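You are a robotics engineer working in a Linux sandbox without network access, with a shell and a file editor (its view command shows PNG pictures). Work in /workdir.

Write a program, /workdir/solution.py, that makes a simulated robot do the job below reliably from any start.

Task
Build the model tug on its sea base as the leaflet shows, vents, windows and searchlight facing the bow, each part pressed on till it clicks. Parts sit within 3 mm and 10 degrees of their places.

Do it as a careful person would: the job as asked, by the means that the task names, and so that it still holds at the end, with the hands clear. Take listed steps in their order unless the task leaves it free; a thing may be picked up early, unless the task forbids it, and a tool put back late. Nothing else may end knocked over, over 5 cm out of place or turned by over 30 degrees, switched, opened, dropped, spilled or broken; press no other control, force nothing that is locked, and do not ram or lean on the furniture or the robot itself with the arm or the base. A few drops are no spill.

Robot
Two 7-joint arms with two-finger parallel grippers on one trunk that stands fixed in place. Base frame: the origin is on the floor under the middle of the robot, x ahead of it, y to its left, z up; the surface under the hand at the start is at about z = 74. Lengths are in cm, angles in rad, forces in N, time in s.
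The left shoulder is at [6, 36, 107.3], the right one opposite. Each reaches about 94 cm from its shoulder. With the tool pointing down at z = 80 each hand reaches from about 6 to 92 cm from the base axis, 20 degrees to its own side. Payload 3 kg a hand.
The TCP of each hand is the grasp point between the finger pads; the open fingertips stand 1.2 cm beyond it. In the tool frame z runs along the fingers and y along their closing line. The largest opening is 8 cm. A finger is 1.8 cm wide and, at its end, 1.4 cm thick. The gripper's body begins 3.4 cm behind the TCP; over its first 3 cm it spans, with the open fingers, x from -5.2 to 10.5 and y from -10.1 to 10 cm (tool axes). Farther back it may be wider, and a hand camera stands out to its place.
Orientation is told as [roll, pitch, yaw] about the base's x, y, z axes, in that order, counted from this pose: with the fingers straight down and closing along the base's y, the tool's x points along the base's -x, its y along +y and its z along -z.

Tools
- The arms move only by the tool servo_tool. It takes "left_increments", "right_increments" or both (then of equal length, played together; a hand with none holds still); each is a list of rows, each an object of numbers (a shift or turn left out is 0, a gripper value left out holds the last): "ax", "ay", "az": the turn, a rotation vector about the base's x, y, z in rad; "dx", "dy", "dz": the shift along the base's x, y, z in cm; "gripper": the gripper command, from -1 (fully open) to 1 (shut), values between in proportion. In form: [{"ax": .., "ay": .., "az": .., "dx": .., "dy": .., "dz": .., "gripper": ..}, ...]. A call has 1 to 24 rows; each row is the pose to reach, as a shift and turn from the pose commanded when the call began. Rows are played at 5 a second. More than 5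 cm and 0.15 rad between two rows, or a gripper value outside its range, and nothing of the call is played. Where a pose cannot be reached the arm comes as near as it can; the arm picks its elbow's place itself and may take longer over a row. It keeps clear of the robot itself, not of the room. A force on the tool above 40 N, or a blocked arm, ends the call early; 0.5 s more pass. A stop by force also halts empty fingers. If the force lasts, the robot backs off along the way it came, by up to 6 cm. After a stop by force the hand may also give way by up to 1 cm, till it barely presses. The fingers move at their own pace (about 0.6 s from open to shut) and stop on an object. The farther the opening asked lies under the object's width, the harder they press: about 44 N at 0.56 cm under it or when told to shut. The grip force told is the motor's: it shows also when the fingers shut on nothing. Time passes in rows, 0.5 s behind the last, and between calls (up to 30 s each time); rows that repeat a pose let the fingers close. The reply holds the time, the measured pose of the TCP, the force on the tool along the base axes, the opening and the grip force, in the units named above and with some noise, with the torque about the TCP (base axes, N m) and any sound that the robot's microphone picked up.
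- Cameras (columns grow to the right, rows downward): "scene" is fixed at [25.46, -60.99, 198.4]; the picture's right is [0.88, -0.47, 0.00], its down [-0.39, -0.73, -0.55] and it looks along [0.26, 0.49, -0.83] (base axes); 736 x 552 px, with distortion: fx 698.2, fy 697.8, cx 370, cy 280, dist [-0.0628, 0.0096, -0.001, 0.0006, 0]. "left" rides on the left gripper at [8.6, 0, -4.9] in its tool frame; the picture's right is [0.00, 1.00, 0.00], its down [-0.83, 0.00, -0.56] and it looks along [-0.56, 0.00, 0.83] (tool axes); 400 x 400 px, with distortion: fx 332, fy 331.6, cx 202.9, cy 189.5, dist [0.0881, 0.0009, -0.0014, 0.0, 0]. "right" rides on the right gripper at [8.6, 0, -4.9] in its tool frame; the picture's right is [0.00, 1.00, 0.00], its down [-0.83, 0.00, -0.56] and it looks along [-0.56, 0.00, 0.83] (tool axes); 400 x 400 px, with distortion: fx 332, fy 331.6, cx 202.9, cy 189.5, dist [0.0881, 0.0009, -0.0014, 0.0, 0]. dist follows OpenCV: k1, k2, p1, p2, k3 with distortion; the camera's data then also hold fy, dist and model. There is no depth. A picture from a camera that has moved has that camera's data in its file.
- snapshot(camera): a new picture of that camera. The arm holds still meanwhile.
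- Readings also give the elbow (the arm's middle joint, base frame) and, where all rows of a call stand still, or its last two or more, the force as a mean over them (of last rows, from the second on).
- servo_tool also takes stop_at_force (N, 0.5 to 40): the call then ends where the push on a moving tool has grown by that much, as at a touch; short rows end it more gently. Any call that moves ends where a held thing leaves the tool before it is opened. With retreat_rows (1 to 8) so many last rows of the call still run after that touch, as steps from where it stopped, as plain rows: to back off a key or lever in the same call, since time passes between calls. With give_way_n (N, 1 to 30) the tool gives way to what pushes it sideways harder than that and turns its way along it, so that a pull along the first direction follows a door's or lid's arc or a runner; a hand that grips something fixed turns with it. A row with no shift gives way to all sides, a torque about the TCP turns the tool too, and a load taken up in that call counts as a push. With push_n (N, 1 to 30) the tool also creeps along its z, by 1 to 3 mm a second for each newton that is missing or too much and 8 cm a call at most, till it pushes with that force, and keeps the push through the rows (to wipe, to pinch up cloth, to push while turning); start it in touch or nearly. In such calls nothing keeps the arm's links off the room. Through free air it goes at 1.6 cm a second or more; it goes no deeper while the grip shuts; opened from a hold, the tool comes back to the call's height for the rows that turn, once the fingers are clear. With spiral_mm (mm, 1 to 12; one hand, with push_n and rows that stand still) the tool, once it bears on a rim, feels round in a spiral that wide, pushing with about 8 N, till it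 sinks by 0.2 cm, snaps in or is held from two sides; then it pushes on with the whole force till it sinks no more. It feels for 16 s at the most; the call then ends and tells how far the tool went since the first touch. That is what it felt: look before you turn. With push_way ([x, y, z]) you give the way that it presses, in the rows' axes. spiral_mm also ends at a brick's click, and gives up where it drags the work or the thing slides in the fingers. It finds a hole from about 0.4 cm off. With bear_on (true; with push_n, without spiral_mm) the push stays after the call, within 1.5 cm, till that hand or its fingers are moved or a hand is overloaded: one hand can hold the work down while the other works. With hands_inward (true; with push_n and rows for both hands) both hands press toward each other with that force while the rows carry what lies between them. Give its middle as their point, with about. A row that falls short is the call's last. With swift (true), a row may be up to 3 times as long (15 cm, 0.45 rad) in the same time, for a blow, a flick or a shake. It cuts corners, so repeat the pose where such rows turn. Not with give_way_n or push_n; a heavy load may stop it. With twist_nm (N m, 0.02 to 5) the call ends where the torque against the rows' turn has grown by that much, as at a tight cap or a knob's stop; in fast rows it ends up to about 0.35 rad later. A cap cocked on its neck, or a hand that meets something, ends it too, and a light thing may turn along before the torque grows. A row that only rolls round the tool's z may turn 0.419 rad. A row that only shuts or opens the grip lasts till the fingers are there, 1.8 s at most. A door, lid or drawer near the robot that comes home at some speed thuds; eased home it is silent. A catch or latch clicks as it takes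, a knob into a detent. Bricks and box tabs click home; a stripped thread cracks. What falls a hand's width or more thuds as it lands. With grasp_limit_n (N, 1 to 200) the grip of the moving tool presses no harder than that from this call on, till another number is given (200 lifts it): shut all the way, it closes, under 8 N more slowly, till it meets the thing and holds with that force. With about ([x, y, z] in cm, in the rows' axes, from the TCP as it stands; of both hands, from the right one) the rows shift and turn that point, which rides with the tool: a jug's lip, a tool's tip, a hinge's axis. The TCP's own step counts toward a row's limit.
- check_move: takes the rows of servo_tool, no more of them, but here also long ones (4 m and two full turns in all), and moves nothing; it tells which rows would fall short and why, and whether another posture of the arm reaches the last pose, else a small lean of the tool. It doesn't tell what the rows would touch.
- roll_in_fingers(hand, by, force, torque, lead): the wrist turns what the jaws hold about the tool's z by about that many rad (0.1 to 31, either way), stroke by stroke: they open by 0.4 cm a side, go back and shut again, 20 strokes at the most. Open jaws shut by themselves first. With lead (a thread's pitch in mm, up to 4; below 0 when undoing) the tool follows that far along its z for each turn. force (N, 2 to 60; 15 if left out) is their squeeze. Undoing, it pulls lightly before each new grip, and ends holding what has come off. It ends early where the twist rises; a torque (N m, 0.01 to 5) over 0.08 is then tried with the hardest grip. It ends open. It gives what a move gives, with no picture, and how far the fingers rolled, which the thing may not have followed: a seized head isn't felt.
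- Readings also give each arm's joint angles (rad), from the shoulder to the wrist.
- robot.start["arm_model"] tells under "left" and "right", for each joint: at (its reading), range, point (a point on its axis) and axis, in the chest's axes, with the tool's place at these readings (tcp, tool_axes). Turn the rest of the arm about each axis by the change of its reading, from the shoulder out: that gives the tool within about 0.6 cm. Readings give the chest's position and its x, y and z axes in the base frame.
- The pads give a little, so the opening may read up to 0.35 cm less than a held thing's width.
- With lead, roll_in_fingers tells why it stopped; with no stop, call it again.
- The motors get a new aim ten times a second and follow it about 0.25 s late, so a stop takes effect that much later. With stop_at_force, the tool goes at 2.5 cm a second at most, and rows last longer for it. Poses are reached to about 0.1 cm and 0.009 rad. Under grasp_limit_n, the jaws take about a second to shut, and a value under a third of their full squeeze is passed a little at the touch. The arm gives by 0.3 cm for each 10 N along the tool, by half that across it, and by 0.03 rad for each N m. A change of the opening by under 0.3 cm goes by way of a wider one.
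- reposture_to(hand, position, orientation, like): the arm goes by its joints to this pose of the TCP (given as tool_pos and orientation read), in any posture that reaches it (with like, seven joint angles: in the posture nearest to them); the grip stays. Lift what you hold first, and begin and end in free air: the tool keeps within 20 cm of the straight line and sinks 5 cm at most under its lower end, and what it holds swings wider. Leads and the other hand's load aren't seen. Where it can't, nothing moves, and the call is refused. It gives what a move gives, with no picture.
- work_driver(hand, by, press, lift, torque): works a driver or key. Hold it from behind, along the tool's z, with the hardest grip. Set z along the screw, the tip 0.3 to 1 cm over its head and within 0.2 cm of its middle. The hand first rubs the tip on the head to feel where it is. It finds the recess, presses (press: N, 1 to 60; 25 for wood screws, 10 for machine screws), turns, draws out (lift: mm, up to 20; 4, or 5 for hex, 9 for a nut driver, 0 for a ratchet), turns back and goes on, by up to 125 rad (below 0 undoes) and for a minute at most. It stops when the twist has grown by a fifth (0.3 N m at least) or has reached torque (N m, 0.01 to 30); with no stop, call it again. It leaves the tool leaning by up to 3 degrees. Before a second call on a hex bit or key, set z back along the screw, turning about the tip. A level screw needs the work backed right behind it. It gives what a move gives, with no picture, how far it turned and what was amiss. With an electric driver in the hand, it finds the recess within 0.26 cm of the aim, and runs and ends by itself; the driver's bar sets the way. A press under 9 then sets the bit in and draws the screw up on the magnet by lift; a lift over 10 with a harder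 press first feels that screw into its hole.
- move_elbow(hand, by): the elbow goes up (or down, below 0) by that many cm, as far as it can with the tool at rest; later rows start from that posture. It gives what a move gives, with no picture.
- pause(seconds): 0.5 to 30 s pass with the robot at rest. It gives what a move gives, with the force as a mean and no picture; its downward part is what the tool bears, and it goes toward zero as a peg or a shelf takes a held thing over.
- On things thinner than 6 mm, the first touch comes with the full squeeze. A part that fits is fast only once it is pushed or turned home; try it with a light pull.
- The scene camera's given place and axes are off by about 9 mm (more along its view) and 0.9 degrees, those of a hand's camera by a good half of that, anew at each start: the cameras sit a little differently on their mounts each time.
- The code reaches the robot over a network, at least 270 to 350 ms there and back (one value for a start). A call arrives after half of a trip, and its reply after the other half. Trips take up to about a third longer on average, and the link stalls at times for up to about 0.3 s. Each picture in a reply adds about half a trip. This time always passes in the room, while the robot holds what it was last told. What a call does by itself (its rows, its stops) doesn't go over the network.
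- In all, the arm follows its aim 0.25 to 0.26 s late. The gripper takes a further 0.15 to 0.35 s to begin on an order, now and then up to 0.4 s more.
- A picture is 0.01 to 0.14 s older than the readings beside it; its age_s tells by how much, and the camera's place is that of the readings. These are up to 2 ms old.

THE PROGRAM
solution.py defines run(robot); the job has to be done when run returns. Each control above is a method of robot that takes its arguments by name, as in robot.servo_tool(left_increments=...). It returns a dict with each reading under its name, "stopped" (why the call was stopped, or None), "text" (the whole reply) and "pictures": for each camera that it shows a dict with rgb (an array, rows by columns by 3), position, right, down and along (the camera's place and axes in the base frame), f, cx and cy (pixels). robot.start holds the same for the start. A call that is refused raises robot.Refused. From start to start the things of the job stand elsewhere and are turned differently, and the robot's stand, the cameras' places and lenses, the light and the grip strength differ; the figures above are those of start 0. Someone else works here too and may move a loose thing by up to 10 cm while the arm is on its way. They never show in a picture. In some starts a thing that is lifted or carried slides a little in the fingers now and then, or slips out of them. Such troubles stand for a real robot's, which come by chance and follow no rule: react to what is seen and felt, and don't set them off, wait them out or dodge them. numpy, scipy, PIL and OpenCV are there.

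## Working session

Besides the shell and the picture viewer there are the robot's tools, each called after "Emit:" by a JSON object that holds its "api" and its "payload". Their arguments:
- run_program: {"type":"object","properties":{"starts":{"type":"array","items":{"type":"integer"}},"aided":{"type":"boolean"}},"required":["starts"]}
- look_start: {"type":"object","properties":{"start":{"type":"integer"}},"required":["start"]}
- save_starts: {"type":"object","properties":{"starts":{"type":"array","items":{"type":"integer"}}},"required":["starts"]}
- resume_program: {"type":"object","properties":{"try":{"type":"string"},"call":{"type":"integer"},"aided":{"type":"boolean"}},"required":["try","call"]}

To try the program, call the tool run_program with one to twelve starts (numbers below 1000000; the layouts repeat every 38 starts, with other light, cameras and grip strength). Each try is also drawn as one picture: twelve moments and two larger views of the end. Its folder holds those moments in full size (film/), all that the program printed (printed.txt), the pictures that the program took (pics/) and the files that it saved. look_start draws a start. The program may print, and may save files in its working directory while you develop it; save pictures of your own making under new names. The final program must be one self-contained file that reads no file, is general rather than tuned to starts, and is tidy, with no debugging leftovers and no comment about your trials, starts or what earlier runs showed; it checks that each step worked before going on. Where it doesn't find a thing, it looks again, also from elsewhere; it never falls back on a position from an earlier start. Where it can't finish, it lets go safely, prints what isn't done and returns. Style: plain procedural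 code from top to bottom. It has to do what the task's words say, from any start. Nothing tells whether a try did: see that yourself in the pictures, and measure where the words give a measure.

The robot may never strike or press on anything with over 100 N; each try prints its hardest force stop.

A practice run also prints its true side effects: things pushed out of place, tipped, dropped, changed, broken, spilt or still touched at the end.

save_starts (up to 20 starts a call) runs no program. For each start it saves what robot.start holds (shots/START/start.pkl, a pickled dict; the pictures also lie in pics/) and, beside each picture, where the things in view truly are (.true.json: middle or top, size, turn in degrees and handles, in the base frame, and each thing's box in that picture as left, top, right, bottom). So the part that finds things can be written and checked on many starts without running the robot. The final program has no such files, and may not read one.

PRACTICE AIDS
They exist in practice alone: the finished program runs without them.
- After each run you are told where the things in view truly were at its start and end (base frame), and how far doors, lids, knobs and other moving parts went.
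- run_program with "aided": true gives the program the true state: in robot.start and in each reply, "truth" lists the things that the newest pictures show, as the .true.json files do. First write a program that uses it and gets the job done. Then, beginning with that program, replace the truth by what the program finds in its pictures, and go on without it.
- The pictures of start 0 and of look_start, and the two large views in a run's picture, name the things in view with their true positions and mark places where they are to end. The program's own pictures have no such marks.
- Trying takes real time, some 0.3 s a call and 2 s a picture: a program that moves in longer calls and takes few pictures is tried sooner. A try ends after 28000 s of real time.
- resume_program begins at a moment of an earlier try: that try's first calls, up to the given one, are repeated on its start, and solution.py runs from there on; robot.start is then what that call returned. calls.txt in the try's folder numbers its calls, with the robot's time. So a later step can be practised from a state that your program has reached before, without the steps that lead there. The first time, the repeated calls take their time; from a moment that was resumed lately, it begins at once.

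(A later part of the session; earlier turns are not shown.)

```bash
cd /workdir && cat src/b_parts.py src/c_arm.py
```

```text
# ---------------------------------------------------------------- the kit
# A part's origin is the middle of its underside and its x points to the bow. Colours are multiples of the table's.

WHITE, GREY, BLACK = (2.0, 1.9, 1.7), (1.6, 1.52, 1.38), (0.35, 0.35, 0.35)
BRASS, WOOD, DARK_WOOD = (1.8, 1.48, 0.82), (1.1, 0.72, 0.5), (0.45, 0.37, 0.33)
RED, YELLOW, GREEN = (1.6, 0.55, 0.48), (2.0, 1.52, 0.5), (0.42, 0.72, 0.5)
PINE, GLASS, SEA = (1.3, 0.92, 0.6), (1.5, 1.65, 1.65), (0.7, 1.15, 1.25)
UNKNOWN = (np.nan, np.nan, np.nan)

SEA_OUTLINE = [(-15.86, 3.7), (-15.42, 5.15), (-14.3, 6.19), (-12.94, 6.65), (11.08, 6.65), (12.73, 6.36),
               (14.63, 5.09), (15.61, 3.26), (15.84, 1.67)]
HULL_OUTLINE = [(-12.95, 0), (-12.5, 0.8), (-11.7, 1.45), (-10, 2.1), (-8, 2.5), (-5, 2.72), (0, 2.78), (3, 2.7),
                (5.5, 2.5), (8, 2.03), (10.5, 1.17), (12.95, 0)]
BOAT_OUTLINE = [(-1.73, 0), (-1.2, 0.47), (-0.6, 0.75), (0, 0.8), (0.6, 0.75), (1.2, 0.47), (1.73, 0)]

SOLIDS = {
    "base": [(loft(SEA_OUTLINE, [(0, 1.038, 1.086), (1.73, 1.038, 1.086)]), DARK_WOOD),
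             (loft(SEA_OUTLINE, [(1.73, 1, 1), (2.4, 1, 1)]), SEA),
             (block(-3.5, 3.5, -7.3, -7, 0.34, 1.5), BRASS),
             (peg(-5, 1.2, 2.4, 4.0, 1.38, 0.9), GREY), (peg(5.5, 1.2, 2.4, 1.16, 1.38, 0.9), GREY),
             (peg(9.2, -4.3, 2.4, 0.78, 0.78, 0.7), GREY)],
    "hull": [(loft(HULL_OUTLINE, [(0, 0.95, 0.92), (0.74, 0.962, 0.94)]), (0.75, 0.32, 0.28)),
             (loft(HULL_OUTLINE, [(0.74, 0.962, 0.94), (2.5, 0.992, 0.987)]), GREEN),
             (loft(HULL_OUTLINE, [(2.5, 0.992, 0.987), (2.9, 0.998, 0.997)]), GREY),
             (loft(HULL_OUTLINE, [(2.9, 0.998, 0.997), (3.0, 1, 1)]), GREEN),
             (loft(HULL_OUTLINE, [(2.9, 0.97, 0.9), (3.01, 0.97, 0.9)]), (1.15, 0.95, 0.72)),
             (peg(-9.8, 0, 3, 0.84, 1.26, 0.5), GREY), (peg(-3.5, 0, 3, 2.85, 1.25, 0.7), GREY),
             (peg(4.2, 0, 3, 1.03, 1.25, 0.7), GREY), (peg(9.1, 0, 3, 0.62, 0.62, 0.9), GREY)],
    "deckhouse": [(block(-6.85, 6.85, -1.77, 1.77, 0, 2.2), WHITE), (block(4, 5, -1.79, 1.79, 0.12, 1.86), WOOD),
                  *[(lathe([(-1.79, 0.33), (1.79, 0.33)], 1, (x, 0, 1.25), 10), BLACK) for x in (-5.2, -3, -0.8, 1.4)],
                  (peg(-5.1, 0, 2.2, 1.18, 0.43, 0.55), GREY), (peg(1, 0, 2.2, 0.89, 0.89, 0.87), GREY),
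                  *[(peg(-2.2, y, 2.2, 0.39, 0.39, 0.68), GREY) for y in (-1.05, 1.05)],
                  (peg(4.7, 0, 2.2, 1.37, 0.98, 0.57), GREY)],
    "vent": [(lathe([(0, 0.69), (0.18, 0.69)]), WHITE), (lathe([(0.18, 0.56), (3.09, 0.56)]), WHITE),
             (lathe([(-0.66, 0.19), (-0.4, 0.55), (0, 0.71), (0.66, 0.75)], 0, (0, 0, 3.09)), WHITE),
             (lathe([(0.56, 0.63), (0.68, 0.63)], 0, (0, 0, 3.09)), RED)],
    "lifeboat": [(loft(BOAT_OUTLINE, [(0, 0.82, 0.86), (1.29, 1, 1)]), (1.9, 1.0, 0.5)),
                 *[(block(x - 0.07, x + 0.07, -0.75, 0.75, 1.25, 1.33), WHITE) for x in (-0.6, 0.6)]],
    "smokestack": [(lathe([(0, 1.24), (0.3, 1.24)]), YELLOW), (lathe([(0.3, 1.1), (4.6, 1.1)]), YELLOW),
                   (lathe([(3.58, 1.12), (4.09, 1.12)]), RED), (lathe([(4.6, 1.13), (5.83, 1.13)]), BLACK)],
    "wheelhouse": [(block(-1.57, 1.57, -1.67, 1.67, 0, 2.6), WOOD),
                   (block(0.1, 1.3, -1.69, 1.69, 1.29, 2.3), GLASS),
                   *[(block(1.4, 1.59, y - 0.4, y + 0.4, 1.29, 2.3), GLASS) for y in (-1.05, 0, 1.05)],
                   (peg(0, 0, 2.6, 1.18, 0.77, 0.52), GREY)],
    "roof": [(block(-1.9, 1.9, -1.96, 1.96, 0, 0.92), (1.18, 1.18, 1.14)),
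             (lathe([(0.92, 0.15), (1.76, 0.15)], 2, (0.8, 0, 0), 8), BRASS),
             (lathe([(0.31, 0.49), (1.28, 0.49)], 0, (0, 0, 1.76)), BRASS),
             (lathe([(1.28, 0.38), (1.33, 0.38)], 0, (0, 0, 1.76)), WHITE)],
    "mast": [(block(-0.73, 0.73, -0.73, 0.73, 0, 1.73), PINE), (lathe([(1.73, 0.36), (9.19, 0.23)], sides=12), PINE),
             (lathe([(9.19, 0.29), (9.7, 0.29)], sides=12), BRASS),
             (lathe([(-1.71, 0.155), (1.71, 0.155)], 1, (0, 0, 7.38), 8), PINE)],
    "winch": [(block(-0.99, 0.99, -1.28, 1.28, 0, 0.74), BLACK),
              *[(block(-0.78, 0.78, y * 1.07, y * 1.29, 0.74, 2.05), BLACK) for y in (-1, 1)],
              (lathe([(-1.07, 0.59), (1.07, 0.59)], 1, (0, 0, 1.42)), BRASS)],
    "buoy": [(lathe([(0, 1.15), (1.2, 1.15)]), RED), (lathe([(1.2, 0.8), (3.19, 0.27)]), RED),
             (lathe([(3.19, 0.39), (3.77, 0.39)], sides=12), WHITE)],
    "leaflet": [(block(0, 21, -21.8, 21.8, 0, 4), (0.7, 0.5, 0.36)),
                (np.array([(x, y, z) for x, z in ((0.5, 4.4), (0.6, 4), (19.7, 4), (19.7, 30.6)) for y in (-21, 21)]),
                 GREY)],
}
MODELS = {kind: make_model(solids) for kind, solids in SOLIDS.items()}

# The leaflet's steps: the part's name, its kind and its seat in the sea base's frame.
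STEPS = [("hull", "hull", (0, 1.2, 2.4)),
         ("deckhouse", "deckhouse", (0, 1.2, 5.4)),
         ("port vent", "vent", (-2.2, 2.25, 7.6)),
         ("starboard vent", "vent", (-2.2, 0.15, 7.6)),
         ("lifeboat", "lifeboat", (-5.1, 1.2, 7.6)),
         ("smokestack", "smokestack", (1, 1.2, 7.6)),
         ("wheelhouse", "wheelhouse", (5, 1.2, 7.6)),
         ("roof", "roof", (5, 1.2, 10.2)),
         ("mast", "mast", (9.1, 1.2, 5.4)),
         ("winch", "winch", (-9.8, 1.2, 5.4)),
         ("buoy", "buoy", (9.2, -4.3, 2.4))]
# How many turns of a part fit its peg alike. The round ones have a square socket underneath.
SYMMETRY = {"lifeboat": 2, "mast": 2, "winch": 2, "smokestack": 4, "buoy": 4}
ROUND = ("smokestack", "buoy")
LONG = ("hull", "deckhouse")
SLENDER = ("vent", "smokestack", "mast")  # these line up with the pads, so the closing line has to be level
# The quarter turns after which a part looks nearly the same.
LOOKALIKES = {"hull": (0, 2), "deckhouse": (0, 2), "vent": (0, 1, 2, 3), "wheelhouse": (0, 1, 2, 3),
              "roof": (0, 1, 2, 3), "mast": (0, 1), "winch": (0, 1)}
# Ways to hold a standing part: the fingers' closing line (degrees from the bow), the TCP's x and z, the part's width
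# there, and how much less the grip is liked.
ALL_ROUND = range(0, 180, 15)
GRIPS = {"hull": [(90, 0, 2.3, 5.6, 0), (90, 2.5, 2.3, 5.5, 1), (90, -3, 2.3, 5.5, 1)],
         "deckhouse": [(90, x, 1.6, 3.55, 0.4 * abs(x)) for x in (0, -2, 2, -4, 4)],
         "vent": [(angle, 0, 2.05, 1.2, 1.5 * (angle % 90 > 0)) for angle in ALL_ROUND],
         "lifeboat": [(90, 0, 1.45, 1.55, 0), (0, 0, 1.45, 3.4, 2)],
         "smokestack": [(angle, 0, 5.1, 2.25, 0) for angle in ALL_ROUND],
         "wheelhouse": [(90, 0, 2.0, 3.35, 0), (0, 0, 2.0, 3.15, 1)],
         "roof": [(90, 0, 1.35, 3.92, 0), (0, 0, 1.35, 3.8, 1)],
         "mast": [(0, 0, 7.4, 0.5, 0), *[(angle, 0, 9.0, 0.5, 2) for angle in range(0, 180, 30)]],
         "winch": [(90, 0, 1.6, 2.57, 0), (0, 0, 1.5, 1.9, 1.5)],
         "buoy": [(angle, 0, 1.35, 2.3, 0) for angle in ALL_ROUND]}
# Where fingertips can press on a seated part: x, z and the fingers' opening.
TOUCHES = {"hull": [(0.8, 3, 0), (-12.1, 3, 0), (-5.6, 3, 4.1)],
           "deckhouse": [(-0.7, 2.2, 0), (-5.1, 2.2, 2.2), (-5.8, 2.2, 2.2)],
           "vent": [(0.1, 3.8, 0), (-0.3, 3.8, 0)], "lifeboat": [(0, 1.33, 0)], "smokestack": [(0, 5.83, 0)],
           "wheelhouse": [(0, 3.12, 0)], "roof": [(0, 0.92, 1.8)], "mast": [(0, 9.7, 0)], "winch": [(0, 2.05, 0)],
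           "buoy": [(0, 3.77, 0)]}
# With its roof on, the wheelhouse is pinched from both sides instead.
PINCH = [(0, 0.5, 5.0)]
# Where a part that has fallen over is held (x and z), and how tall the peg under each part is.
LYING_GRIPS = {"hull": (0, 1.5), "deckhouse": (-0.6, 1.1), "vent": (0, 3.1), "lifeboat": (0, 0.7),
               "smokestack": (0, 4.3), "wheelhouse": (0, 1.8), "roof": (0, 0.5), "mast": (0, 4.6),
               "winch": (0, 1.3), "buoy": (0, 0.8)}
PEG_HEIGHTS = {"hull": 0.9, "deckhouse": 0.7, "vent": 0.68, "lifeboat": 0.55, "smokestack": 0.87, "wheelhouse": 0.57,
               "roof": 0.52, "mast": 0.9, "winch": 0.5, "buoy": 0.7}
# Small joints click under a light push; a harder one levers the joints below them open.
PUSH = {"hull": 10, "deckhouse": 6, "roof": 2}
LIGHT_PUSH = 3
CARRIERS = ("hull", "deckhouse", "wheelhouse")


def stances_of(kind):
    """The poses in which a part can rest on a table, the standing one first."""
    model, count = MODELS[kind], 24 if kind in ROUND else SYMMETRY.get(kind, 1)
    if "stances" not in model:
        model["stances"] = [np.eye(4)]
        for rotation in Rotation.random(200, random_state=0).as_matrix():
            rotation = tipped_to_rest(model, rotation)
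            ups = np.array([turn(UP * 2 * np.pi * k / count) @ rotation[2] for k in range(count)])
            if max((ups @ stance[2, :3]).max() for stance in model["stances"]) < np.cos(0.5):
                model["stances"].append(set_down(model, rotation))
    return model["stances"]


# ---------------------------------------------------------------- the arms

HANDS = ("left", "right")
SIDE = {"left": 1, "right": -1}
OTHER = {"left": "right", "right": "left"}
ARM_LENGTH, WRIST_BACK, WRIST_OFFSET = 71.9, 20.7, 8.8
# The forearm's end as boxes round the wrist, with x toward the shoulder and z along the tool.
FOREARM_BOXES = np.array([[(0, -13, -5), (12, 13, 5)], [(0, -7, -5.5), (14.5, 7, 5.5)]])
ROW_SHIFT, ROW_TURN = 4.5, 0.135

rig = {}     # the robot, its last readings, the hand cameras' mounts and the sounds heard


def tool_at(position, yaw, lean=(0, 0, 0)):
    """A tool pose: fingers down, turned by yaw, then leant by a turn about the room's axes."""
    return pose_of(position, turn(lean) @ turn(UP * yaw) @ TOOL_DOWN)


def tool_pose(hand):
    return rig["pose"][hand]


def opening(hand):
    return rig["reading"][f"{hand}_gripper_width"]


def note(reply):
    """Keeps a reply's readings and sounds."""
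    rig["reading"].update({key: value for key, value in reply.items() if key.startswith(HANDS)})
    for hand in HANDS:
        rotation = Rotation.from_euler("xyz", rig["reading"][f"{hand}_orientation"]).as_matrix()
        rig["pose"][hand] = pose_of(rig["reading"][f"{hand}_tool_pos"], rotation @ TOOL_DOWN)
    for line in reply["text"].splitlines():
        if line.startswith("heard"):
            rig["heard"] += [word.strip(",.") for word in line.split()[1:]]
    return reply


def shoulder(hand):
    return np.add(rig["start"]["chest position"], rig["start"]["arm_model"][hand]["point"][1])


def wrist_window(hand, position):
    """The middle and half width of the tool yaws that the last joint allows at a place."""
    arm = rig["start"]["arm_model"][hand]
    way = position - shoulder(hand)
    low, high = arm["range"][6]
    return np.arctan2(way[1], way[0]) + np.sign(arm["axis"][6][2]) * (low + high) / 2, (high - low) / 2


def coordinates(hand, pose):
    """A tool pose as position, yaw (counted the way that the wrist has to turn) and lean."""
    rotation = pose[:3, :3] @ TOOL_DOWN
    middle, _ = wrist_window(hand, pose[:3, 3])
    yaw = np.arctan2(rotation[1, 0] - rotation[0, 1], rotation[0, 0] + rotation[1, 1])
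    return np.r_[pose[:3, 3], middle + wrap(yaw - middle), turn_vector(rotation @ turn(-UP * yaw))]


def reach_to_spare(hand, pose):
    """How far (cm) a tool pose lies inside the arm's reach; a wrist near its stop counts as well."""
    along = pose[:3, 2]
    way = pose[:3, 3] - WRIST_BACK * along - shoulder(hand)
    stretch = np.hypot(way @ along, np.linalg.norm(way - (way @ along) * along) - WRIST_OFFSET)
    middle, half = wrist_window(hand, pose[:3, 3])
    return min(ARM_LENGTH - stretch, 10 * (half - 0.25 - abs(coordinates(hand, pose)[3] - middle)),
               SIDE[hand] * pose[1, 3] + 26)


def path_through(hand, poses, pace=1.0):
    """The poses of the rows that lead through the given ones, gently at both ends."""
    points = np.array([coordinates(hand, pose) for pose in poses])
    steps = np.diff(points, axis=0)
    lengths = np.maximum(np.linalg.norm(steps[:, :3], axis=1) / ROW_SHIFT,
                         (np.abs(steps[:, 3]) + np.linalg.norm(steps[:, 4:], axis=1)) / ROW_TURN)
    marks = np.r_[0, np.cumsum(lengths + 1e-6)]
    speeds = np.r_[0.5, np.ones(max(0, int(np.ceil(marks[-1] / pace - 1.15)))), 0.5, 0.15]
    places = np.cumsum(speeds) / speeds.sum() * marks[-1]
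    rows = np.array([np.interp(places, marks, column) for column in points.T]).T
    return [tool_at(row[:3], row[3], row[4:]) for row in rows]


def rows_from(origin, poses, width=None):
    names = ("dx", "dy", "dz", "ax", "ay", "az")
    grip = {} if width is None else {"gripper": float(np.clip(1 - width / 4, -1, 1))}
    return [dict(zip(names, map(float, np.r_[pose[:3, 3] - origin[:3, 3],
                                             turn_vector(pose[:3, :3] @ origin[:3, :3].T)])), **grip) for pose in poses]


def servo(hand, rows, **options):
    return note(rig["robot"].servo_tool(**{f"{hand}_increments": rows}, **options))


def move(hand, *poses, width=None, pace=1.0, **options):
    """Moves the tool through the poses and lets it settle. Tells whether it got there."""
    origin = tool_pose(hand)
    path = path_through(hand, [origin, *poses], pace) + [poses[-1]] * 2
    for done in range(0, len(path), 24):
        stretch = path[done:done + 24]
        if servo(hand, rows_from(origin, stretch, width), **options)["stopped"]:
            return False
        origin = stretch[-1]
    return np.linalg.norm(tool_pose(hand)[:3, 3] - origin[:3, 3]) < 1


def set_opening(hand, width, **options):
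    servo(hand, rows_from(np.eye(4), [np.eye(4)] * 2, width), **options)


def hand_boxes(width):
    """The fingers, the gripper's body, its camera and the wrist, as (low, high) corners in the tool frame."""
    fingers = [((-x, side * width / 2, z0), (x, side * (width / 2 + thick), z1)) for side in (-1, 1)
               for x, thick, z0, z1 in ((0.9, 1.45, -0.3, 1.2), (1.0, 2.0, -1.6, -0.3), (1.05, 2.7, -3.4, -1.6))]
    body = [((-2.0, -10.2, -6), (2.0, 10.2, -3.4)), ((-3.2, -10.4, -12), (3.2, 10.4, -6)),
            ((-5.3, -2.2, -9), (0, 2.2, -4.6)), ((0, -0.8, -9), (8, 0.8, -5)), ((6.6, -1.8, -8), (10.5, 1.8, -3.4)),
            ((-6, -6, -28), (6, 6, -10))]
    return np.sort(np.array(fingers + body, float), axis=1)
```

```bash
cd /workdir && cat src/a_head.py dev/tail.py; cat dev/tr.sh dev/ts.sh dev/sum.sh
```

```text
"""Builds the model steam tug on its sea base, in the leaflet's order."""
from itertools import product
from operator import itemgetter

import cv2
import numpy as np
from scipy.spatial import ConvexHull, cKDTree
from scipy.spatial.transform import Rotation

# Lengths are in cm, angles in rad, forces in N. A pose is a 4 x 4 matrix.
TABLE_Z = 74.0
UP = np.array([0.0, 0.0, 1.0])
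TOOL_DOWN = np.diag([-1.0, 1.0, -1.0])
first, second = itemgetter(0), itemgetter(1)


# ---------------------------------------------------------------- poses

def pose_of(position=(0, 0, 0), rotation=np.eye(3)):
    pose = np.eye(4)
    pose[:3, :3], pose[:3, 3] = rotation, position
    return pose


def turn(vector):
    return cv2.Rodrigues(np.asarray(vector, float))[0]


def turn_vector(rotation):
    return Rotation.from_matrix(rotation[:3, :3]).as_rotvec()


def upright(x, y, z, yaw):
    return pose_of((x, y, z), turn(UP * yaw))


def yaw_of(pose):
    return np.arctan2(pose[1, 0], pose[0, 0])


def tilt_of(pose):
    return np.arccos(np.clip(pose[2, 2], -1, 1))


def wrap(angle):
    return (angle + np.pi) % (2 * np.pi) - np.pi


def inverse(pose):
    return pose_of(-pose[:3, :3].T @ pose[:3, 3], pose[:3, :3].T)


def carry(pose, points):
    return np.asarray(points) @ pose[:3, :3].T + pose[:3, 3]


def shifted(pose, shift):
    return pose_of(pose[:3, 3] + shift, pose[:3, :3])


def unit(vectors):
    return vectors / (np.linalg.norm(vectors, axis=-1, keepdims=True) + 1e-12)


# ---------------------------------------------------------------- shapes

def block(x0, x1, y0, y1, z0, z1):
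    return np.array([(x, y, z) for x in (x0, x1) for y in (y0, y1) for z in (z0, z1)], float)


def lathe(profile, axis=2, centre=(0, 0, 0), sides=20):
    """A round body from (place along the axis, radius) pairs."""
    angles = (np.arange(sides) + 0.5) * 2 * np.pi / sides
    rings = [np.c_[r * np.cos(angles), r * np.sin(angles), np.full(sides, h)] for h, r in profile]
    return np.roll(np.vstack(rings), axis + 1, axis=1) + centre


def loft(outline, levels):
    """A body from half an outline and (height, length scale, width scale) levels."""
    ring = np.vstack([outline, np.array(outline) * (1, -1)])
    return np.vstack([np.c_[ring * (sx, sy), np.full(len(ring), z)] for z, sx, sy in levels])


def peg(x, y, z, length, width, height, bevel=0.13, slope=0.25):
    body = block(-length / 2, length / 2, -width / 2, width / 2, 0, height - slope)
    top = block(bevel - length / 2, length / 2 - bevel, bevel - width / 2, width / 2 - bevel, height, height)
    return np.vstack([body, top[::2]]) + (x, y, z)


def make_model(solids):
    """Faces and edges of a thing made of convex solids, each given as (corner points, colour)."""
    planes, starts, colours, edges, corners, volumes = [], [], [], [], [], []
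    for points, colour in solids:
        hull = ConvexHull(points)
        alike = np.abs(hull.equations[:, None] - hull.equations[None]).max(2) < 1e-4
        kept, face = np.unique(alike.argmax(1), return_inverse=True)
        face = face + len(planes)
        for i, neighbours in enumerate(hull.neighbors):
            for k, j in enumerate(neighbours):
                if face[i] < face[j]:
                    edges.append([*(np.delete(hull.simplices[i], k) + len(corners)), face[i], face[j]])
        starts.append(len(planes))
        planes.extend(hull.equations[kept])
        colours.extend([colour] * len(kept))
        corners.extend(points)
        volumes.append(hull.volume)
    corners = np.array(corners)
    low, high = corners.min(0), corners.max(0)
    return dict(planes=np.array(planes), first=np.array(starts), last=np.r_[starts[1:], len(planes)],
                colours=np.array(colours, float), edges=np.array(edges), corners=corners,
                bounds=np.array([[p.min(0), p.max(0)] for p, _ in solids]),
                balance=np.average([p.mean(0) for p, _ in solids], axis=0, weights=volumes),
                middle=(low + high) / 2, radius=np.linalg.norm(high - low) / 2, low=low, high=high)


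TIPPINGS = [np.array([np.eye(3)] + [turn(step * turn(UP * k * np.pi / 45)[:, 0]) for k in range(90)])
            for step in (0.08, 0.02, 0.003)]


def set_down(model, rotation):
    """The pose in which a thing so turned touches z = 0, with its weight over the origin."""
    return pose_of((*-rotation[:2] @ model["balance"], -(model["corners"] @ rotation[2]).min()), rotation)


def tipped_to_rest(model, rotation):
    """How a thing ends up turned when it is set down so turned: it tips while its weight can sink."""
    arms = model["corners"] - model["balance"]
    for tippings in TIPPINGS:
        while best := (tippings[:, 2] @ rotation @ arms.T).min(1).round(6).argmax():
            rotation = tippings[best] @ rotation
    return rotation


def cast(model, pose, origin, rays):
    """How far each ray runs till it meets the model, and the face that it meets (-1: none)."""
    start, way = carry(inverse(pose), origin), rays @ pose[:3, :3]
    way = np.where(np.abs(way) < 1e-9, 1e-9, way)
    depth, face = np.full(len(rays), np.inf), np.full(len(rays), -1)
    offset = model["middle"] - start
    near = np.flatnonzero(offset @ offset - (way @ offset) ** 2 < model["radius"] ** 2)
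    if len(near) == 0:
        return depth, face
    crossings = (model["bounds"] - start).transpose(1, 2, 0)[..., None] / way[near].T.copy()[:, None]
    in_box = np.minimum(*crossings).max(0) <= np.maximum(*crossings).min(0)
    for k in np.flatnonzero(in_box.any(1)):
        chosen = near[in_box[k]]
        planes = model["planes"][model["first"][k]:model["last"][k]]
        slope = planes[:, :3] @ way[chosen].T
        slope[np.abs(slope) < 1e-9] = 1e-9
        reach = -(planes[:, :3] @ start + planes[:, 3])[:, None] / slope
        entries = np.where(slope < 0, reach, -np.inf)
        enter, leave = entries.max(0), np.where(slope > 0, reach, np.inf).min(0)
        hit = (enter < leave) & (enter > 0) & (enter < depth[chosen])
        depth[chosen[hit]] = enter[hit]
        face[chosen[hit]] = entries[:, hit].argmax(0) + model["first"][k]
    return depth, face


def in_sight(model, pose, eye, points):
    """Which of some points the model does not hide from an eye."""
    ways = np.reshape(points, (-1, 3)) - eye
    return cast(model, pose, eye, unit(ways))[0] > np.linalg.norm(ways, axis=1)


# ================================================================ development only
import pickle as _pk, time as _time, traceback as _tb, sys as _sys
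np.set_printoptions(precision=2, suppress=True, linewidth=200)
_LOG, _TXT, _DEPTH, _TRUTH, _N = [], [], [0], {}, [0]
_KIND = {'model sea base': 'base', 'model hull': 'hull', 'deckhouse': 'deckhouse', 'wheelhouse': 'wheelhouse', 'wheelhouse roof': 'roof', 'cowl vent': 'vent', 'model smokestack': 'smokestack', 'lifeboat': 'lifeboat', 'model winch': 'winch', 'model mast': 'mast', 'model buoy': 'buoy'}
def _say(*a): _TXT.append(f"{_N[0]:3d} {_T[0]:5.0f} " + " " * _DEPTH[0] + " ".join(str(x) for x in a))
_T = [0.0]
def _p(pose): return "None" if pose is None else f"{pose[:3, 3]} y{np.degrees(yaw_of(pose)):.1f} t{np.degrees(tilt_of(pose)):.1f}"
def _tool(h, pose): c = coordinates(h, pose); return f"{c[:3]} y{np.degrees(c[3]):.0f} l{np.degrees(c[4:6]).round(0)}"
def _true(kind, pose):
    ts = [t for t in _TRUTH.get("now") or [] if _KIND.get(t["name"]) == kind]
    if not ts or pose is None: return ""
    m = carry(pose, MODELS[kind]["middle"]); t = min(ts, key=lambda t: np.linalg.norm(m - t["centre"])); n = SYMMETRY.get(kind, 1)
    return f"| err {m - t['centre']} y{np.degrees(wrap(n * (yaw_of(pose) - np.radians(t['yaw']))) / n):.1f} tilt {t['tilt']}"
class _Robot:
    def __init__(s, r): s.r = r; s.start = r.start; s.Refused = r.Refused
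    def __getattr__(s, name):
        def call(**kw):
            _N[0] += 1
            if _T[0] > _LIMIT: raise TimeoutError("dev limit")
            out = getattr(s.r, name)(**kw)
            _T[0] = out.get("time_s", _T[0])
            if name == "snapshot":
                _TRUTH["now"] = out.get("truth")
                if "heard" in out["text"]: _say("  > snapshot", out["text"][:200])
            if name != "snapshot":
                extra = [l[:150] for l in out["text"].split("\n") if not l.startswith(("left", "right", "time", "chest", "stops so"))]
                h = "left" if "left_increments" in kw or kw.get("hand") == "left" else "right"
                opts = {k: v for k, v in kw.items() if "increments" not in k and k not in ("push_way", "give_way_n", "like", "position", "orientation")}
                extra = [l for l in extra if not l.startswith("hardest")]
                if extra or out.get("stopped"):
                    _say("  >", name[:5], h[0], opts, out.get(h + "_tool_pos"), "F", out.get(h + "_wrist_force"), "w", out.get(h + "_gripper_width"), out.get("stopped") or "", extra)
            return out
        return call
def _state():
    return dict(base=job.get("base"), leaflet=job.get("leaflet"), built=len(STEPS) - len(job["loose"]), parts=list(job["built"]),
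                loose=[{k: v for k, v in p.items() if k != "views"} for p in job["loose"]])
_take = take_view
def take_view(hand):
    v = _take(hand); f = _sys._getframe(2); tag = []
    while f and len(tag) < 3:
        if f.f_code.co_name not in ("look", "wrapped", "look_from", "<listcomp>"): tag.append(f.f_code.co_name)
        f = f.f_back
    _LOG.append(dict(v, tag=" ".join(tag[:1]), call=_N[0], truth=_TRUTH.get("now"), state=_state(), q=rig["reading"][hand + "_joint angles"])); v["n"] = len(_LOG) - 1
    return v
def _wrap(name, before=None, after=None):
    if name not in globals(): return
    fn = globals()[name]
    def wrapped(*a, **k):
        if before: _say(name, before(*a, **k))
        _DEPTH[0] += 1
        try: out = fn(*a, **k)
        finally: _DEPTH[0] -= 1
        if after:
            text = after(out, *a, **k)
            if text is not None: _say(name, "->", text)
        return out
    globals()[name] = wrapped
_SH = [0, 0]
_wrap("fit_pose", after=lambda o, *a, **k: _SH.__setitem__(0, round(o[1], 2)))
_wrap("settle", after=lambda o, *a, **k: _SH.__setitem__(1, round(o[0], 2)))
_wrap("plan_showing", after=lambda o, h, *a: o and f"{_tool(h, o[0])} / {_tool(OTHER[h], o[1])}" or "None")
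_wrap("dropped_onto_peg", after=lambda o, *a: o or None)
_wrap("search", after=lambda o, part, *a, **k: f"{part['kind']} " + " ".join(f"{c:.2f}{p[:3, 3].round(0)}t{np.degrees(tilt_of(p)):.0f}" for c, p in o[:3]))
_wrap("calibrate", after=lambda o, v: f"{_p(o)} {[(rig['trim'][h][:3, 3], turn_vector(rig['trim'][h]) * 100) for h in HANDS]}")
_wrap("find_leaflet", after=lambda o, *a: _p(o))
_wrap("fit_part", before=lambda kind, *a: f"=========== {kind}", after=lambda o, *a: o)
_wrap("seek", before=lambda part: part["kind"], after=lambda o, part: f"{_p(part['pose'])} {_true(part['kind'], part['pose'])}")
_wrap("grasp", before=lambda part, o, *a: f"{_p(part['pose'])} {o['hand']} cost {o['cost']:.1f} w{o['width']:.2f} {_tool(o['hand'], part['pose'] @ o['grip'])}", after=lambda r, part, o, *a: None if r else f"False w{opening(o['hand'])}")
_wrap("plan_drag", after=lambda o, part, *a: o and f"{o[0]} {_tool(o[0], o[1])} way {o[2]}" or "None")
_wrap("calibrate_closely", after=lambda o, v: f"{_SH[0]} {_p(job['base'])} {_true('base', job['base'])} {[(rig['trim'][h][:3, 3], turn_vector(rig['trim'][h]) * 100) for h in HANDS]}")
_wrap("touch", after=lambda o, kind, *a: f"{kind} {o if o is None else round(o, 2)} open {open_joints()}")
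_wrap("find_boat", after=lambda o, *a: f"{o} {_SH[0]} {_p(job['base'])}")
_wrap("line_up", after=lambda o, h, part: None if o and part["kind"] not in LONG else f"{o} share {_SH[0]}")
_wrap("plan_rest", after=lambda o, *a: _p(o))
_wrap("recheck", after=lambda o, part, v: f"{o} #{v['n']} share {_SH[0]} cert {_SH[1]} {_p(part['pose'])} {_true(part['kind'], part['pose'])}")
_wrap("fit_pose", after=lambda o, *a, **k: _SH.append(round(o[1], 2)))
_wrap("refit_held", after=lambda o, part, v, d: f"#{v['n']} share {_SH[-3:] if d is SLIDING else _SH[0]} w{opening(v['hand'])} {part['held'][:3, 3]} {_true(part['kind'], v['tool'] @ part['held'])}")
_wrap("refit_boat", after=lambda o, vs, *a: f"{o} #{[v['n'] for v in vs]} share {_SH[0]} {_p(job['base'])} {_true('base', job['base'])}")
_wrap("socket_yaw", after=lambda o, part, v, pose: f"#{v['n']} {o if o is None else np.degrees(o).round(1)}")
_wrap("travel", after=lambda o, h, g, *a, **k: None if o else f"FAILED {h} {_tool(h, g)} at {_tool(h, tool_pose(h))}")
_wrap("move", after=lambda o, h, *g, **k: None if o else f"short {h} {_tool(h, g[-1])} at {_tool(h, tool_pose(h))} q {np.array(rig['reading'][h + '_joint angles'])}")
_wrap("press_on", before=lambda h, part, place: "to " + _tool(h, job["base"] @ place @ inverse(part["held"])), after=lambda o, *a: o)
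_wrap("put_down", before=lambda h, part: part["kind"])
_wrap("best_release", after=lambda o, *a: f"cost {o[0]:.1f} lean {np.degrees(tilt_of(o[1][:3, :3] @ TOOL_DOWN)):.0f} fall {o[2]:.1f} lands {np.degrees(tilt_of(o[3])):.0f}" if _sys._getframe(2).f_code.co_name == "put_down" else None)
_wrap("push_down", after=lambda o, h, f: f"{f} z{tool_pose(h)[2, 3]:.2f} {tool_pose(h)[:2, 3]} F{rig['reading'][h + '_wrist_force']} open {open_joints()}")
for _name in globals().get("_EXTRA", ()): _wrap(_name, after=lambda o, *a, **k: o)
# dev slips: the fingers are opened once, at a random row, while a part is carried
_lift, _SLIP = pick_up, {}
def pick_up(part, plan):
    rng = _SLIP.setdefault("rng", np.random.default_rng(int(rig["start"]["left_tool_pos"][0] * 100 + rig["start"]["right_tool_pos"][0] * 1e4) + _DROPS.get("seed", 0)))
    _SLIP["rows"] = None
    if not part.get("_tried") and rng.random() < _DROPS.get(part["kind"], _DROPS.get("p", 0)):
        _SLIP["rows"] = int(rng.integers(2, 75 if part["kind"] in ROUND else 30))
    part["_tried"] = True
    return _lift(part, plan)
_servo = servo
def servo(hand, rows, **options):
    part = load_of(hand) if "loose" in job else None
    if part and _SLIP.get("rows") is not None and not options.get("push_n") and len(rows) > 2:
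        moving = len(rows) - 2
        if _SLIP["rows"] <= moving or "stop_at_force" in options:
            k = max(1, min(_SLIP["rows"], moving)); _SLIP["rows"] = None
            g = float(np.clip(1 - (part["width"] + 1.0) / 4, -1, 1))
            rows = [dict(r, gripper=g) if n >= k - 2 else r for n, r in enumerate(rows[:k + 1])]
            _servo(hand, rows + rows[-1:] * 2); out = dict(_servo(hand, [dict(gripper=1.0)] * 2), stopped="dev slip")
            _say("DEV SLIP", part["kind"], _tool(hand, tool_pose(hand)), "on base", carry(inverse(job["base"]), tool_pose(hand)[:3, 3]), "w", opening(hand)); return out
        _SLIP["rows"] -= moving
    return _servo(hand, rows, **options)
if _DROPS.get("skip"):
    def build():
        skipped = []
        for _ in range(22):
            left = [s for s in steps_left() if s not in skipped]
            if not left: break
            _, kind, job["seat"] = left[0]; still_open = max(0, open_joints())
            if not fit_part(kind):
                print("FAILED", kind)
                if kind in CARRIERS: return
                skipped.append(left[0]); job["loose"].remove(max((p for p in job["loose"] if p["kind"] == kind), key=lambda p: p["last"] is not None)); continue
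            close_joints(still_open)
        close_joints(0)
_run = run
def run(robot):
    try: _run(_Robot(robot))
    except Exception: _say(_tb.format_exc()); print("CRASH")
    finally:
        open("trace.txt", "w").write("\n".join(_TXT) + "\n")
        _pk.dump(dict(log=_LOG, start={k: v for k, v in robot.start.items()}, mount=rig["mount"], trim=rig["trim"], others=job.get("others"), bare=job.get("bare"), foreign=job.get("foreign")), open("log.pkl", "wb"))
        print("heard", rig["heard"].count("snap"), "snap", rig["heard"].count("pop"), "pop")
#!/bin/bash
# tr.sh RUN FROM_PATTERN COUNT : compact trace
awk -v p="$2" 'index($0,p){f=1} f' runs/$1/trace.txt | sed -e 's/  */ /g' -e "s/'push_n': //; s/ 0* *\]/]/g; s/\[ /[/g; s/the commanded pose is now the measured one//g; s/stopped in row [0-9]* ([a-z]* hand): //g; s/refit_//; s/ -> / /; s/ \[\]$//" | cut -c1-${4:-150} | head -${3:-30}
#!/bin/bash
# ts.sh RUN PATTERN COUNT WIDTH : trace without the routine lines
dev/tr.sh $1 "$2" 2000 400 | grep -v "plan_showing\|best_release\|push_down\|plan_rest \[\| held #\| boat True\|travel FAILED\|press_on to\|heard: snap'\]\|socket_yaw #[0-9]* -\?[0-9]" | sed -e 's/ q \[.*//; s/ \(t0.0\|l\[-\?0\. -\?0\.\]\)//g; s/\([0-9]\.[0-9]\)[0-9]/\1/g; s/^[0-9]* //; s/the force on the tool //g' | cut -c1-${4:-130} | head -${3:-30}
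#!/bin/bash
# sum.sh RUN: one line per part: time, grasps, pushes, touches, put-downs, seeks, pops
for d in runs/$1_start*; do echo "## $d $(tail -2 $d/printed.txt | tr '\n' ' ' | cut -c1-120)"; awk '
/=========== /{if(k)out(); k=$NF; t0=$2; g=p=to=pd=s=po=f=0} {t=$2>0?$2+0:t}
/ grasp \[/{g++} /push_down ->/{p++} /touch ->/{to++} / put_down /{pd++} / seek [a-z]/{s++} /heard:.*pop/{po++} /FAILED|short|above 40|blocked/{f++}
function out(){printf "%s %ds g%d p%d", substr(k,1,5), t-t0, g, p; if(to)printf " t%d",to; if(pd)printf " D%d",pd; if(s)printf " S%d",s; if(po)printf " POP%d",po; if(f)printf " F%d",f; printf " | "}
END{out(); print ""}' <(grep -v "^ *File\|^    [a-z]\|Error" $d/trace.txt); done
```

```bash
cd /workdir && dev/tr.sh 039_start23 "== deckh" 60 190
```

```text
 99 268 fit_part =========== deckhouse
102 272 boat True #[36] share 0.69 [50.77 15.91 74.] y-38.7 t0.0 | err [0.03 -0.01 0.05] y0.3 tilt 0
102 272 grasp [82.03 37.7 74.] y-82.9 t0.0 left cost 0.1 w3.55 [82.03 37.7 75.6] y-83 l[-0. -0.]
105 279 recheck True #37 share 0.58 cert 0.84 [82.12 37.67 74.] y-83.0 t0.0 | err [0.02 0.07 0.03] y0.0 tilt 0
109 287 held #38 share 0.78 w3.58 [-0.09 0.07 1.57] | err [0.05 -0.01 -0.03] y0.1 tilt 0
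110 290 press_on to [51.41 16.85 80.97] y-39 l[0. 0.]
112 295 > servo l {} [53.06, 17.83, 85.08] F [-0.4, 0.0, 0.9] w 0.01 the held thing left the tool;  ['the held thing left the tool; ']
112 295 move short left [51.41 16.85 84.97] y-39 l[0. 0.] at [53.06 17.83 85.08] y-42 l[-0. -0.] q [-1.54 -0.74 1.95 2.31 1.03 0.82 -1.05]
112 295 travel FAILED left [51.41 16.85 82.97] y-39 l[0. 0.] at [53.06 17.83 85.08] y-42 l[-0. -0.]
112 295 press_on False
114 299 seek deckhouse
134 354 search deckhouse 0.72[56. 22. 76.]t90 0.48[58. 23. 76.]t90 0.48[58. 23. 76.]t90
141 396 search deckhouse 0.65[56. 22. 76.]t90 0.65[56. 22. 76.]t90 0.64[56. 22. 76.]t90
141 396 seek [56.26 21.77 75.79] y-40.4 t90.1 | err [0.05 0.04 -0.01] y0.6 tilt 90
141 396 plan_drag left [57.12 22.51 78.78] y-39 l[0. 0.] way [6.06 3.5 0.]
146 433 push_down 2 z78.84 [57.22 22.5] F[0.2, 0.5, -0.9] open 0
148 440 seek deckhouse
155 454 search deckhouse 0.72[60. 23. 76.]t90 0.72[60. 23. 76.]t90 0.51[61. 25. 76.]t90
162 482 search deckhouse 0.71[60. 23. 76.]t90 0.70[60. 23. 76.]t90 0.70[60. 23. 76.]t90
162 482 seek [60.05 23. 75.79] y-37.9 t90.1 | err [-0. 0.01 -0.01] y0.1 tilt 90
162 482 grasp [60.05 23. 75.79] y-37.9 t90.1 left cost 8.9 w2.20 [60.26 24.23 76.24] y-38 l[-0. 0.]
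165 505 recheck True #54 share 0.56 cert 0.72 [60.08 22.99 75.79] y-38.0 t90.1 | err [0.02 0. -0.01] y0.0 tilt 90
169 515 put_down deckhouse
169 515 best_release cost 5.1 lean 45 fall 3.1 lands 0
169 515 plan_rest [74.8 21.2 74.] y0.0 t0.0
175 530 seek deckhouse
182 546 search deckhouse 0.76[75. 21. 76.]t90 0.76[75. 21. 76.]t90 0.63[75. 24. 76.]t90
189 577 search deckhouse 0.76[75. 21. 76.]t90 0.76[75. 21. 76.]t90 0.76[75. 21. 76.]t90
189 577 seek [74.74 21.36 75.79] y-3.1 t90.1 | err [0.02 0.09 -0.01] y-0.1 tilt 90
189 577 grasp [74.74 21.36 75.79] y-3.1 t90.1 left cost 5.5 w2.20 [74.11 22.5 76.23] y-3 l[-1. -12.]
192 598 recheck True #61 share 0.61 cert 0.75 [74.77 21.36 75.79] y-3.2 t90.1 | err [0.05 0.1 -0.01] y-0.2 tilt 90
196 608 put_down deckhouse
196 608 best_release cost 4.1 lean 45 fall 2.2 lands 0
196 608 plan_rest [74.8 21.2 74.] y0.0 t0.0
201 620 seek deckhouse
208 636 search deckhouse 0.74[75. 21. 76.]t90 0.74[75. 21. 76.]t90 0.74[75. 21. 76.]t90
215 666 search deckhouse 0.73[75. 21. 76.]t90 0.73[75. 21. 76.]t90 0.73[75. 21. 76.]t90
215 666 seek [74.53 21.06 75.79] y17.3 t90.1 | err [-0.02 0.03 -0.01] y0.3 tilt 90
215 666 grasp [74.53 21.06 75.79] y17.3 t90.1 left cost 5.5 w2.20 [73.55 21.91 76.23] y-163 l[3. -11.]
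219 688 recheck True #68 share 0.59 cert 0.69 [74.53 21. 75.79] y17.3 t90.1 | err [-0.03 -0.03 -0.01] y0.3 tilt 90
223 699 put_down deckhouse
223 699 best_release cost 4.0 lean 45 fall 2.1 lands 0
223 699 plan_rest [74.8 21.2 74.] y0.0 t0.0
230 718 seek deckhouse
237 734 search deckhouse 0.77[75. 20. 76.]t90 0.77[75. 20. 76.]t90 0.59[75. 18. 76.]t90
244 761 search deckhouse 0.76[75. 20. 76.]t90 0.75[75. 20. 76.]t90 0.75[75. 20. 76.]t90
244 761 seek [75.22 20.49 75.79] y-174.7 t90.1 | err [-0.04 0.06 -0.01] y0.3 tilt 90
244 761 grasp [75.22 20.49 75.79] y-174.7 t90.1 left cost 5.6 w2.20 [76.01 19.46 76.23] y5 l[-1. 12.]
247 780 recheck True #75 share 0.57 cert 0.74 [75.24 20.49 75.79] y-174.8 t90.1 | err [-0.02 0.07 -0.01] y0.2 tilt 90
251 790 put_down deckhouse
251 790 best_release cost 4.1 lean 45 fall 2.1 lands 0
251 790 plan_rest [74.8 21.2 74.] y0.0 t0.0
256 802 seek deckhouse
263 818 search deckhouse 0.75[76. 20. 76.]t90 0.75[76. 20. 76.]t90 0.60[76. 18. 76.]t90
270 846 search deckhouse 0.76[76. 20. 76.]t90 0.76[76. 20. 76.]t90 0.76[76. 20. 76.]t90
270 846 seek [75.63 20.41 75.79] y-175.4 t90.1 | err [0.05 0.08 -0.01] y0.6 tilt 90
270 846 grasp [75.63 20.41 75.79] y-175.4 t90.1 left cost 5.6 w2.20 [76.41 19.37 76.23] y5 l[-1. 12.]
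273 865 recheck True #82 share 0.57 cert 0.74 [75.64 20.42 75.79] y-175.5 t90.1 | err [0.06 0.08 -0.01] y0.5 tilt 90
277 875 put_down deckhouse
277 875 best_release cost 4.0 lean 45 fall 2.1 lands 0
```

```bash
cd /workdir && dev/tr.sh 039_start24 "== wheelh" 100 190
```

```text
285 798 fit_part =========== wheelhouse
285 798 grasp [67.17 19.79 74.] y-94.6 t0.0 left cost 1.8 w3.35 [67.17 19.79 76.] y85 l[-0. 0.]
291 822 recheck True #66 share 0.54 cert 0.58 [67.12 19.81 74.] y-94.7 t0.0 | err [0.02 -0. 0.06] y0.3 tilt 0
295 831 held #67 share 0.87 w3.36 [-0.12 0.08 2.01] | err [-0.09 0.16 -0.08] y0.4 tilt 0
296 834 > servo l {} [67.18, 19.84, 79.0] F [-0.9, 0.7, 1.0] w 0.01 the held thing left the tool;  ['the held thing left the tool; ']
296 834 move short left [67.17 19.81 79.02] y85 l[0. 0.] at [67.18 19.84 79.] y85 l[0. 0.] q [0.12 0.68 0.14 1.87 -0.16 0.61 1.84]
298 838 seek wheelhouse
306 855 search wheelhouse 0.66[67. 19. 74.]t0 0.66[67. 19. 74.]t0 0.66[67. 19. 74.]t0
313 882 search wheelhouse 0.70[67. 19. 74.]t0 0.70[67. 19. 74.]t0 0.70[67. 19. 74.]t0
313 882 seek [67.17 18.74 74.] y-94.9 t0.0 | err [0.06 0.03 0.06] y0.1 tilt 0
313 882 grasp [67.17 18.74 74.] y-94.9 t0.0 left cost 2.0 w3.35 [67.17 18.74 76.] y-95 l[-0. -0.]
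316 902 recheck True #74 share 0.44 cert 0.67 [67.17 18.73 74.] y-95.1 t0.0 | err [0.07 0.02 0.06] y-0.1 tilt 0
320 910 held #75 share 0.89 w3.33 [-0.1 0.08 2.06] | err [0.03 -0.12 -0.04] y0.1 tilt 0
321 913 press_on to [63.11 5.43 83.66] y13 l[-0. -0.]
325 924 held #76 share [0.87, 0.46, 0.26] w3.33 [-0.1 0.06 2.02] | err [0.17 0.07 -0.01] y-0.0 tilt 0
325 924 boat True #[76] share 0.59 [58.56 3.34 74.] y12.8 t0.0 | err [0.06 0. 0.05] y-0.2 tilt 0
327 930 > servo l {3} [63.06, 5.52, 83.73] F [0.0, 0.2, 2.9] w 3.33 ['heard: snap']
327 930 push_down 3 z83.73 [63.06 5.52] F[0.0, 0.2, 2.9] open -1
327 930 press_on True
329 934 fit_part True
329 934 fit_part =========== roof
329 934 grasp [55.73 22.56 74.] y11.7 t0.0 left cost 0.1 w3.92 [55.73 22.56 75.4] y-168 l[0. -0.]
334 946 recheck True #77 share 0.59 cert 0.74 [55.68 22.56 74.] y11.7 t0.0 | err [-0.02 -0.04 0.02] y-0.3 tilt 0
338 955 held #78 share 0.7 w3.98 [-0.2 0.05 1.42] | err [-0.11 -0.02 -0.12] y-0.5 tilt 0
339 958 press_on to [63.35 5.72 85.62] y-167 l[0. -0.]
343 965 held #79 share [0.74, 0.49, 0.36] w3.98 [-0.18 0.09 1.36] | err [-0.09 -0.06 0.01] y-0.4 tilt 0
343 965 boat True #[79] share 0.67 [58.41 3.24 74.] y12.9 t0.0 | err [-0.09 -0.1 0.05] y-0.1 tilt 0
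345 972 press_on True
347 976 fit_part True
351 985 > servo l {2} [62.99, 5.47, 86.5] F [0.3, -0.2, 2.5] w 1.73 ['heard: snap']
351 985 push_down 2 z86.50 [62.99 5.47] F[0.3, -0.2, 2.5] open 0
352 987 touch roof 0.18 open 0
352 987 fit_part =========== mast
352 987 grasp [85.02 -34.81 74.] y107.7 t0.0 right cost 2.3 w0.50 [85.02 -34.81 81.4] y18 l[3. -10.]
357 1002 recheck True #80 share 0.64 cert 0.62 [85. -34.8 74.] y108.8 t0.0 | err [0.1 -0. 0.05] y0.8 tilt 0
361 1010 held #81 share 0.94 w0.48 [1.34 -0.01 7.27] | err [0.12 -0.06 -0.04] y0.8 tilt 0
362 1013 press_on to [67.01 6.36 86.79] y103 l[11. 2.]
366 1024 held #82 share [0.88, 0.89, 0.89] w0.48 [1.33 -0.01 7.27] | err [0.07 0.14 -0.01] y-0.2 tilt 0
366 1024 boat True #[82] share 0.71 [58.54 3.28 74.] y12.5 t0.0 | err [0.04 -0.06 0.05] y-0.5 tilt 0
369 1032 push_down 3 z87.69 [67.15 6.26] F[0.3, 1.3, 3.6] open 0
373 1042 push_down 3 z87.67 [67.26 6.22] F[0.6, -0.4, 2.6] open 0
377 1051 > servo r {3} [67.05, 6.58, 86.82] F [-0.6, -0.4, 3.0] w 0.48 ['heard: snap']
377 1051 push_down 3 z86.82 [67.05 6.58] F[-0.6, -0.4, 3.0] open -1
377 1051 press_on True
378 1052 > servo r {} [67.05, 6.57, 86.63] F [-0.5, 0.9, -0.9] w 1.64 ['heard: pop']
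379 1055 fit_part True
384 1070 push_down 3 z90.36 [67.39 6.13] F[0.1, -0.1, 3.1] open 1
385 1072 touch mast 0.06 open 1
388 1079 > servo r {'stop_at_force': 2} [63.61, 5.75, 83.92] F [-0.5, 0.2, 1.0] w 5.05 the force on the tool changed by as much as was asked; the commanded pose now lies on the row's line, a
388 1079 move short right [63.51 5.61 83.39] y12 l[2. -11.] at [63.61 5.75 83.92] y13 l[3. -11.] q [0.71 0.72 -0.09 1.69 -0.04 0.56 0.46]
390 1084 push_down 3 z83.76 [63.53 5.7] F[0.2, -1.2, 2.2] open 1
392 1088 touch wheelhouse 0 open 1
398 1103 push_down 6 z82.86 [52.67 3.27] F[-0.7, 0.5, 5.9] open 1
399 1105 touch deckhouse 0.06 open 1
405 1119 push_down 10 z80.64 [46.52 1.71] F[1.2, 1.3, 10.1] open 1
406 1121 touch hull 0.04 open 1
411 1134 push_down 4.5 z90.37 [67.24 6.1] F[-0.1, 0.5, 4.4] open 1
412 1136 touch mast 0.07 open 1
415 1144 > servo r {'stop_at_force': 2} [63.45, 5.68, 83.89] F [0.1, -0.2, 0.9] w 5.03 the force on the tool changed by as much as was asked; the commanded pose now lies on the row's line, a
415 1144 move short right [63.51 5.61 83.39] y12 l[2. -11.] at [63.45 5.68 83.89] y12 l[3. -11.] q [0.69 0.71 -0.06 1.7 -0.07 0.56 0.49]
419 1155 push_down 4.5 z83.52 [63.4 5.61] F[0.9, -0.2, 3.7] open 1
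421 1158 touch wheelhouse 0 open 1
427 1174 push_down 9.0 z82.85 [52.61 3.27] F[-1.7, -0.7, 9.2] open 1
428 1176 touch deckhouse 0.05 open 1
434 1190 push_down 15.0 z80.63 [46.52 1.72] F[-1.2, 1.2, 15.7] open 1
435 1192 touch hull 0.03 open 1
442 1212 push_down 2 z86.50 [63.3 5.62] F[0.1, -0.8, 3.2] open 1
443 1214 touch roof 0.18 open 1
448 1226 push_down 3 z88.68 [59.24 4.72] F[-0.1, -0.8, 2.6] open 1
449 1228 touch smokestack 0.05 open 1
455 1246 push_down 3 z84.19 [53.25 3.46] F[-0.1, 1.2, 2.9] open 1
456 1248 touch lifeboat 0.06 open 1
463 1268 push_down 3 z86.72 [56.43 3.01] F[-0.9, -0.6, 3.0] open 1
464 1270 touch vent 0.12 open 1
470 1284 push_down 3 z86.71 [55.98 4.94] F[-0.2, -1.1, 2.2] open 1
471 1286 touch vent 0.11 open 1
477 1300 push_down 3.0 z86.47 [63.11 5.56] F[-0.4, -1.0, 2.6] open 1
478 1302 touch roof 0.15 open 1
483 1314 push_down 4.5 z88.70 [59.25 4.76] F[1.3, 0.3, 4.8] open 1
484 1316 touch smokestack 0.07 open 1
490 1334 push_down 4.5 z84.18 [53.22 3.38] F[0.2, 0.3, 5.2] open 1
491 1336 touch lifeboat 0.05 open 1
498 1356 push_down 4.5 z86.70 [56.49 3.04] F[0.6, 0.0, 3.5] open 1
499 1358 touch vent 0.1 open 1
505 1372 push_down 4.5 z86.68 [55.92 4.99] F[-0.2, -0.3, 4.2] open 1
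506 1374 touch vent 0.08 open 1
506 1374 fit_part =========== winch
506 1374 grasp [72.69 -26.3 74.] y137.4 t0.0 right cost 0.2 w2.57 [72.69 -26.3 75.6] y-43 l[0. -0.]
511 1387 recheck True #83 share 0.39 cert 0.58 [72.71 -26.31 74.] y137.3 t0.0 | err [0.11 -0.11 0.03] y0.3 tilt 0
515 1394 held #84 share 0.66 w2.6 [-0.06 -0. 1.57] | err [0.12 -0.12 -0.05] y0.3 tilt 0
516 1397 press_on to [48.65 2.33 80.97] y13 l[-0. -0.]
520 1406 held #85 share [0.76, 0.76, 0.34] w2.54 [-0.06 -0.01 1.8] | err [0.18 0. -0.02] y-0.4 tilt 0
520 1406 boat True #[85] share 0.53 [58.6 3.29 74.] y13.0 t0.0 | err [0.09 -0.05 0.05] y-0.0 tilt 0
522 1411 > servo r {3} [48.72, 2.28, 81.25] F [0.3, -1.3, 3.9] w 2.54 ['heard: snap']
522 1411 push_down 3 z81.25 [48.72 2.28] F[0.3, -1.3, 3.9] open 0
522 1411 press_on True
524 1415 fit_part True
524 1415 fit_part =========== buoy
524 1415 grasp [75.43 19.87 74.] y-159.6 t0.0 left cost 6.4 w2.30 [75.43 19.87 75.4] y-55 l[-0. -0.]
529 1437 recheck True #86 share 0.99 cert 0.66 [75.45 19.9 74.] y-159.6 t0.0 | err [0.05 -0. -0.02] y6.4 tilt 0
```

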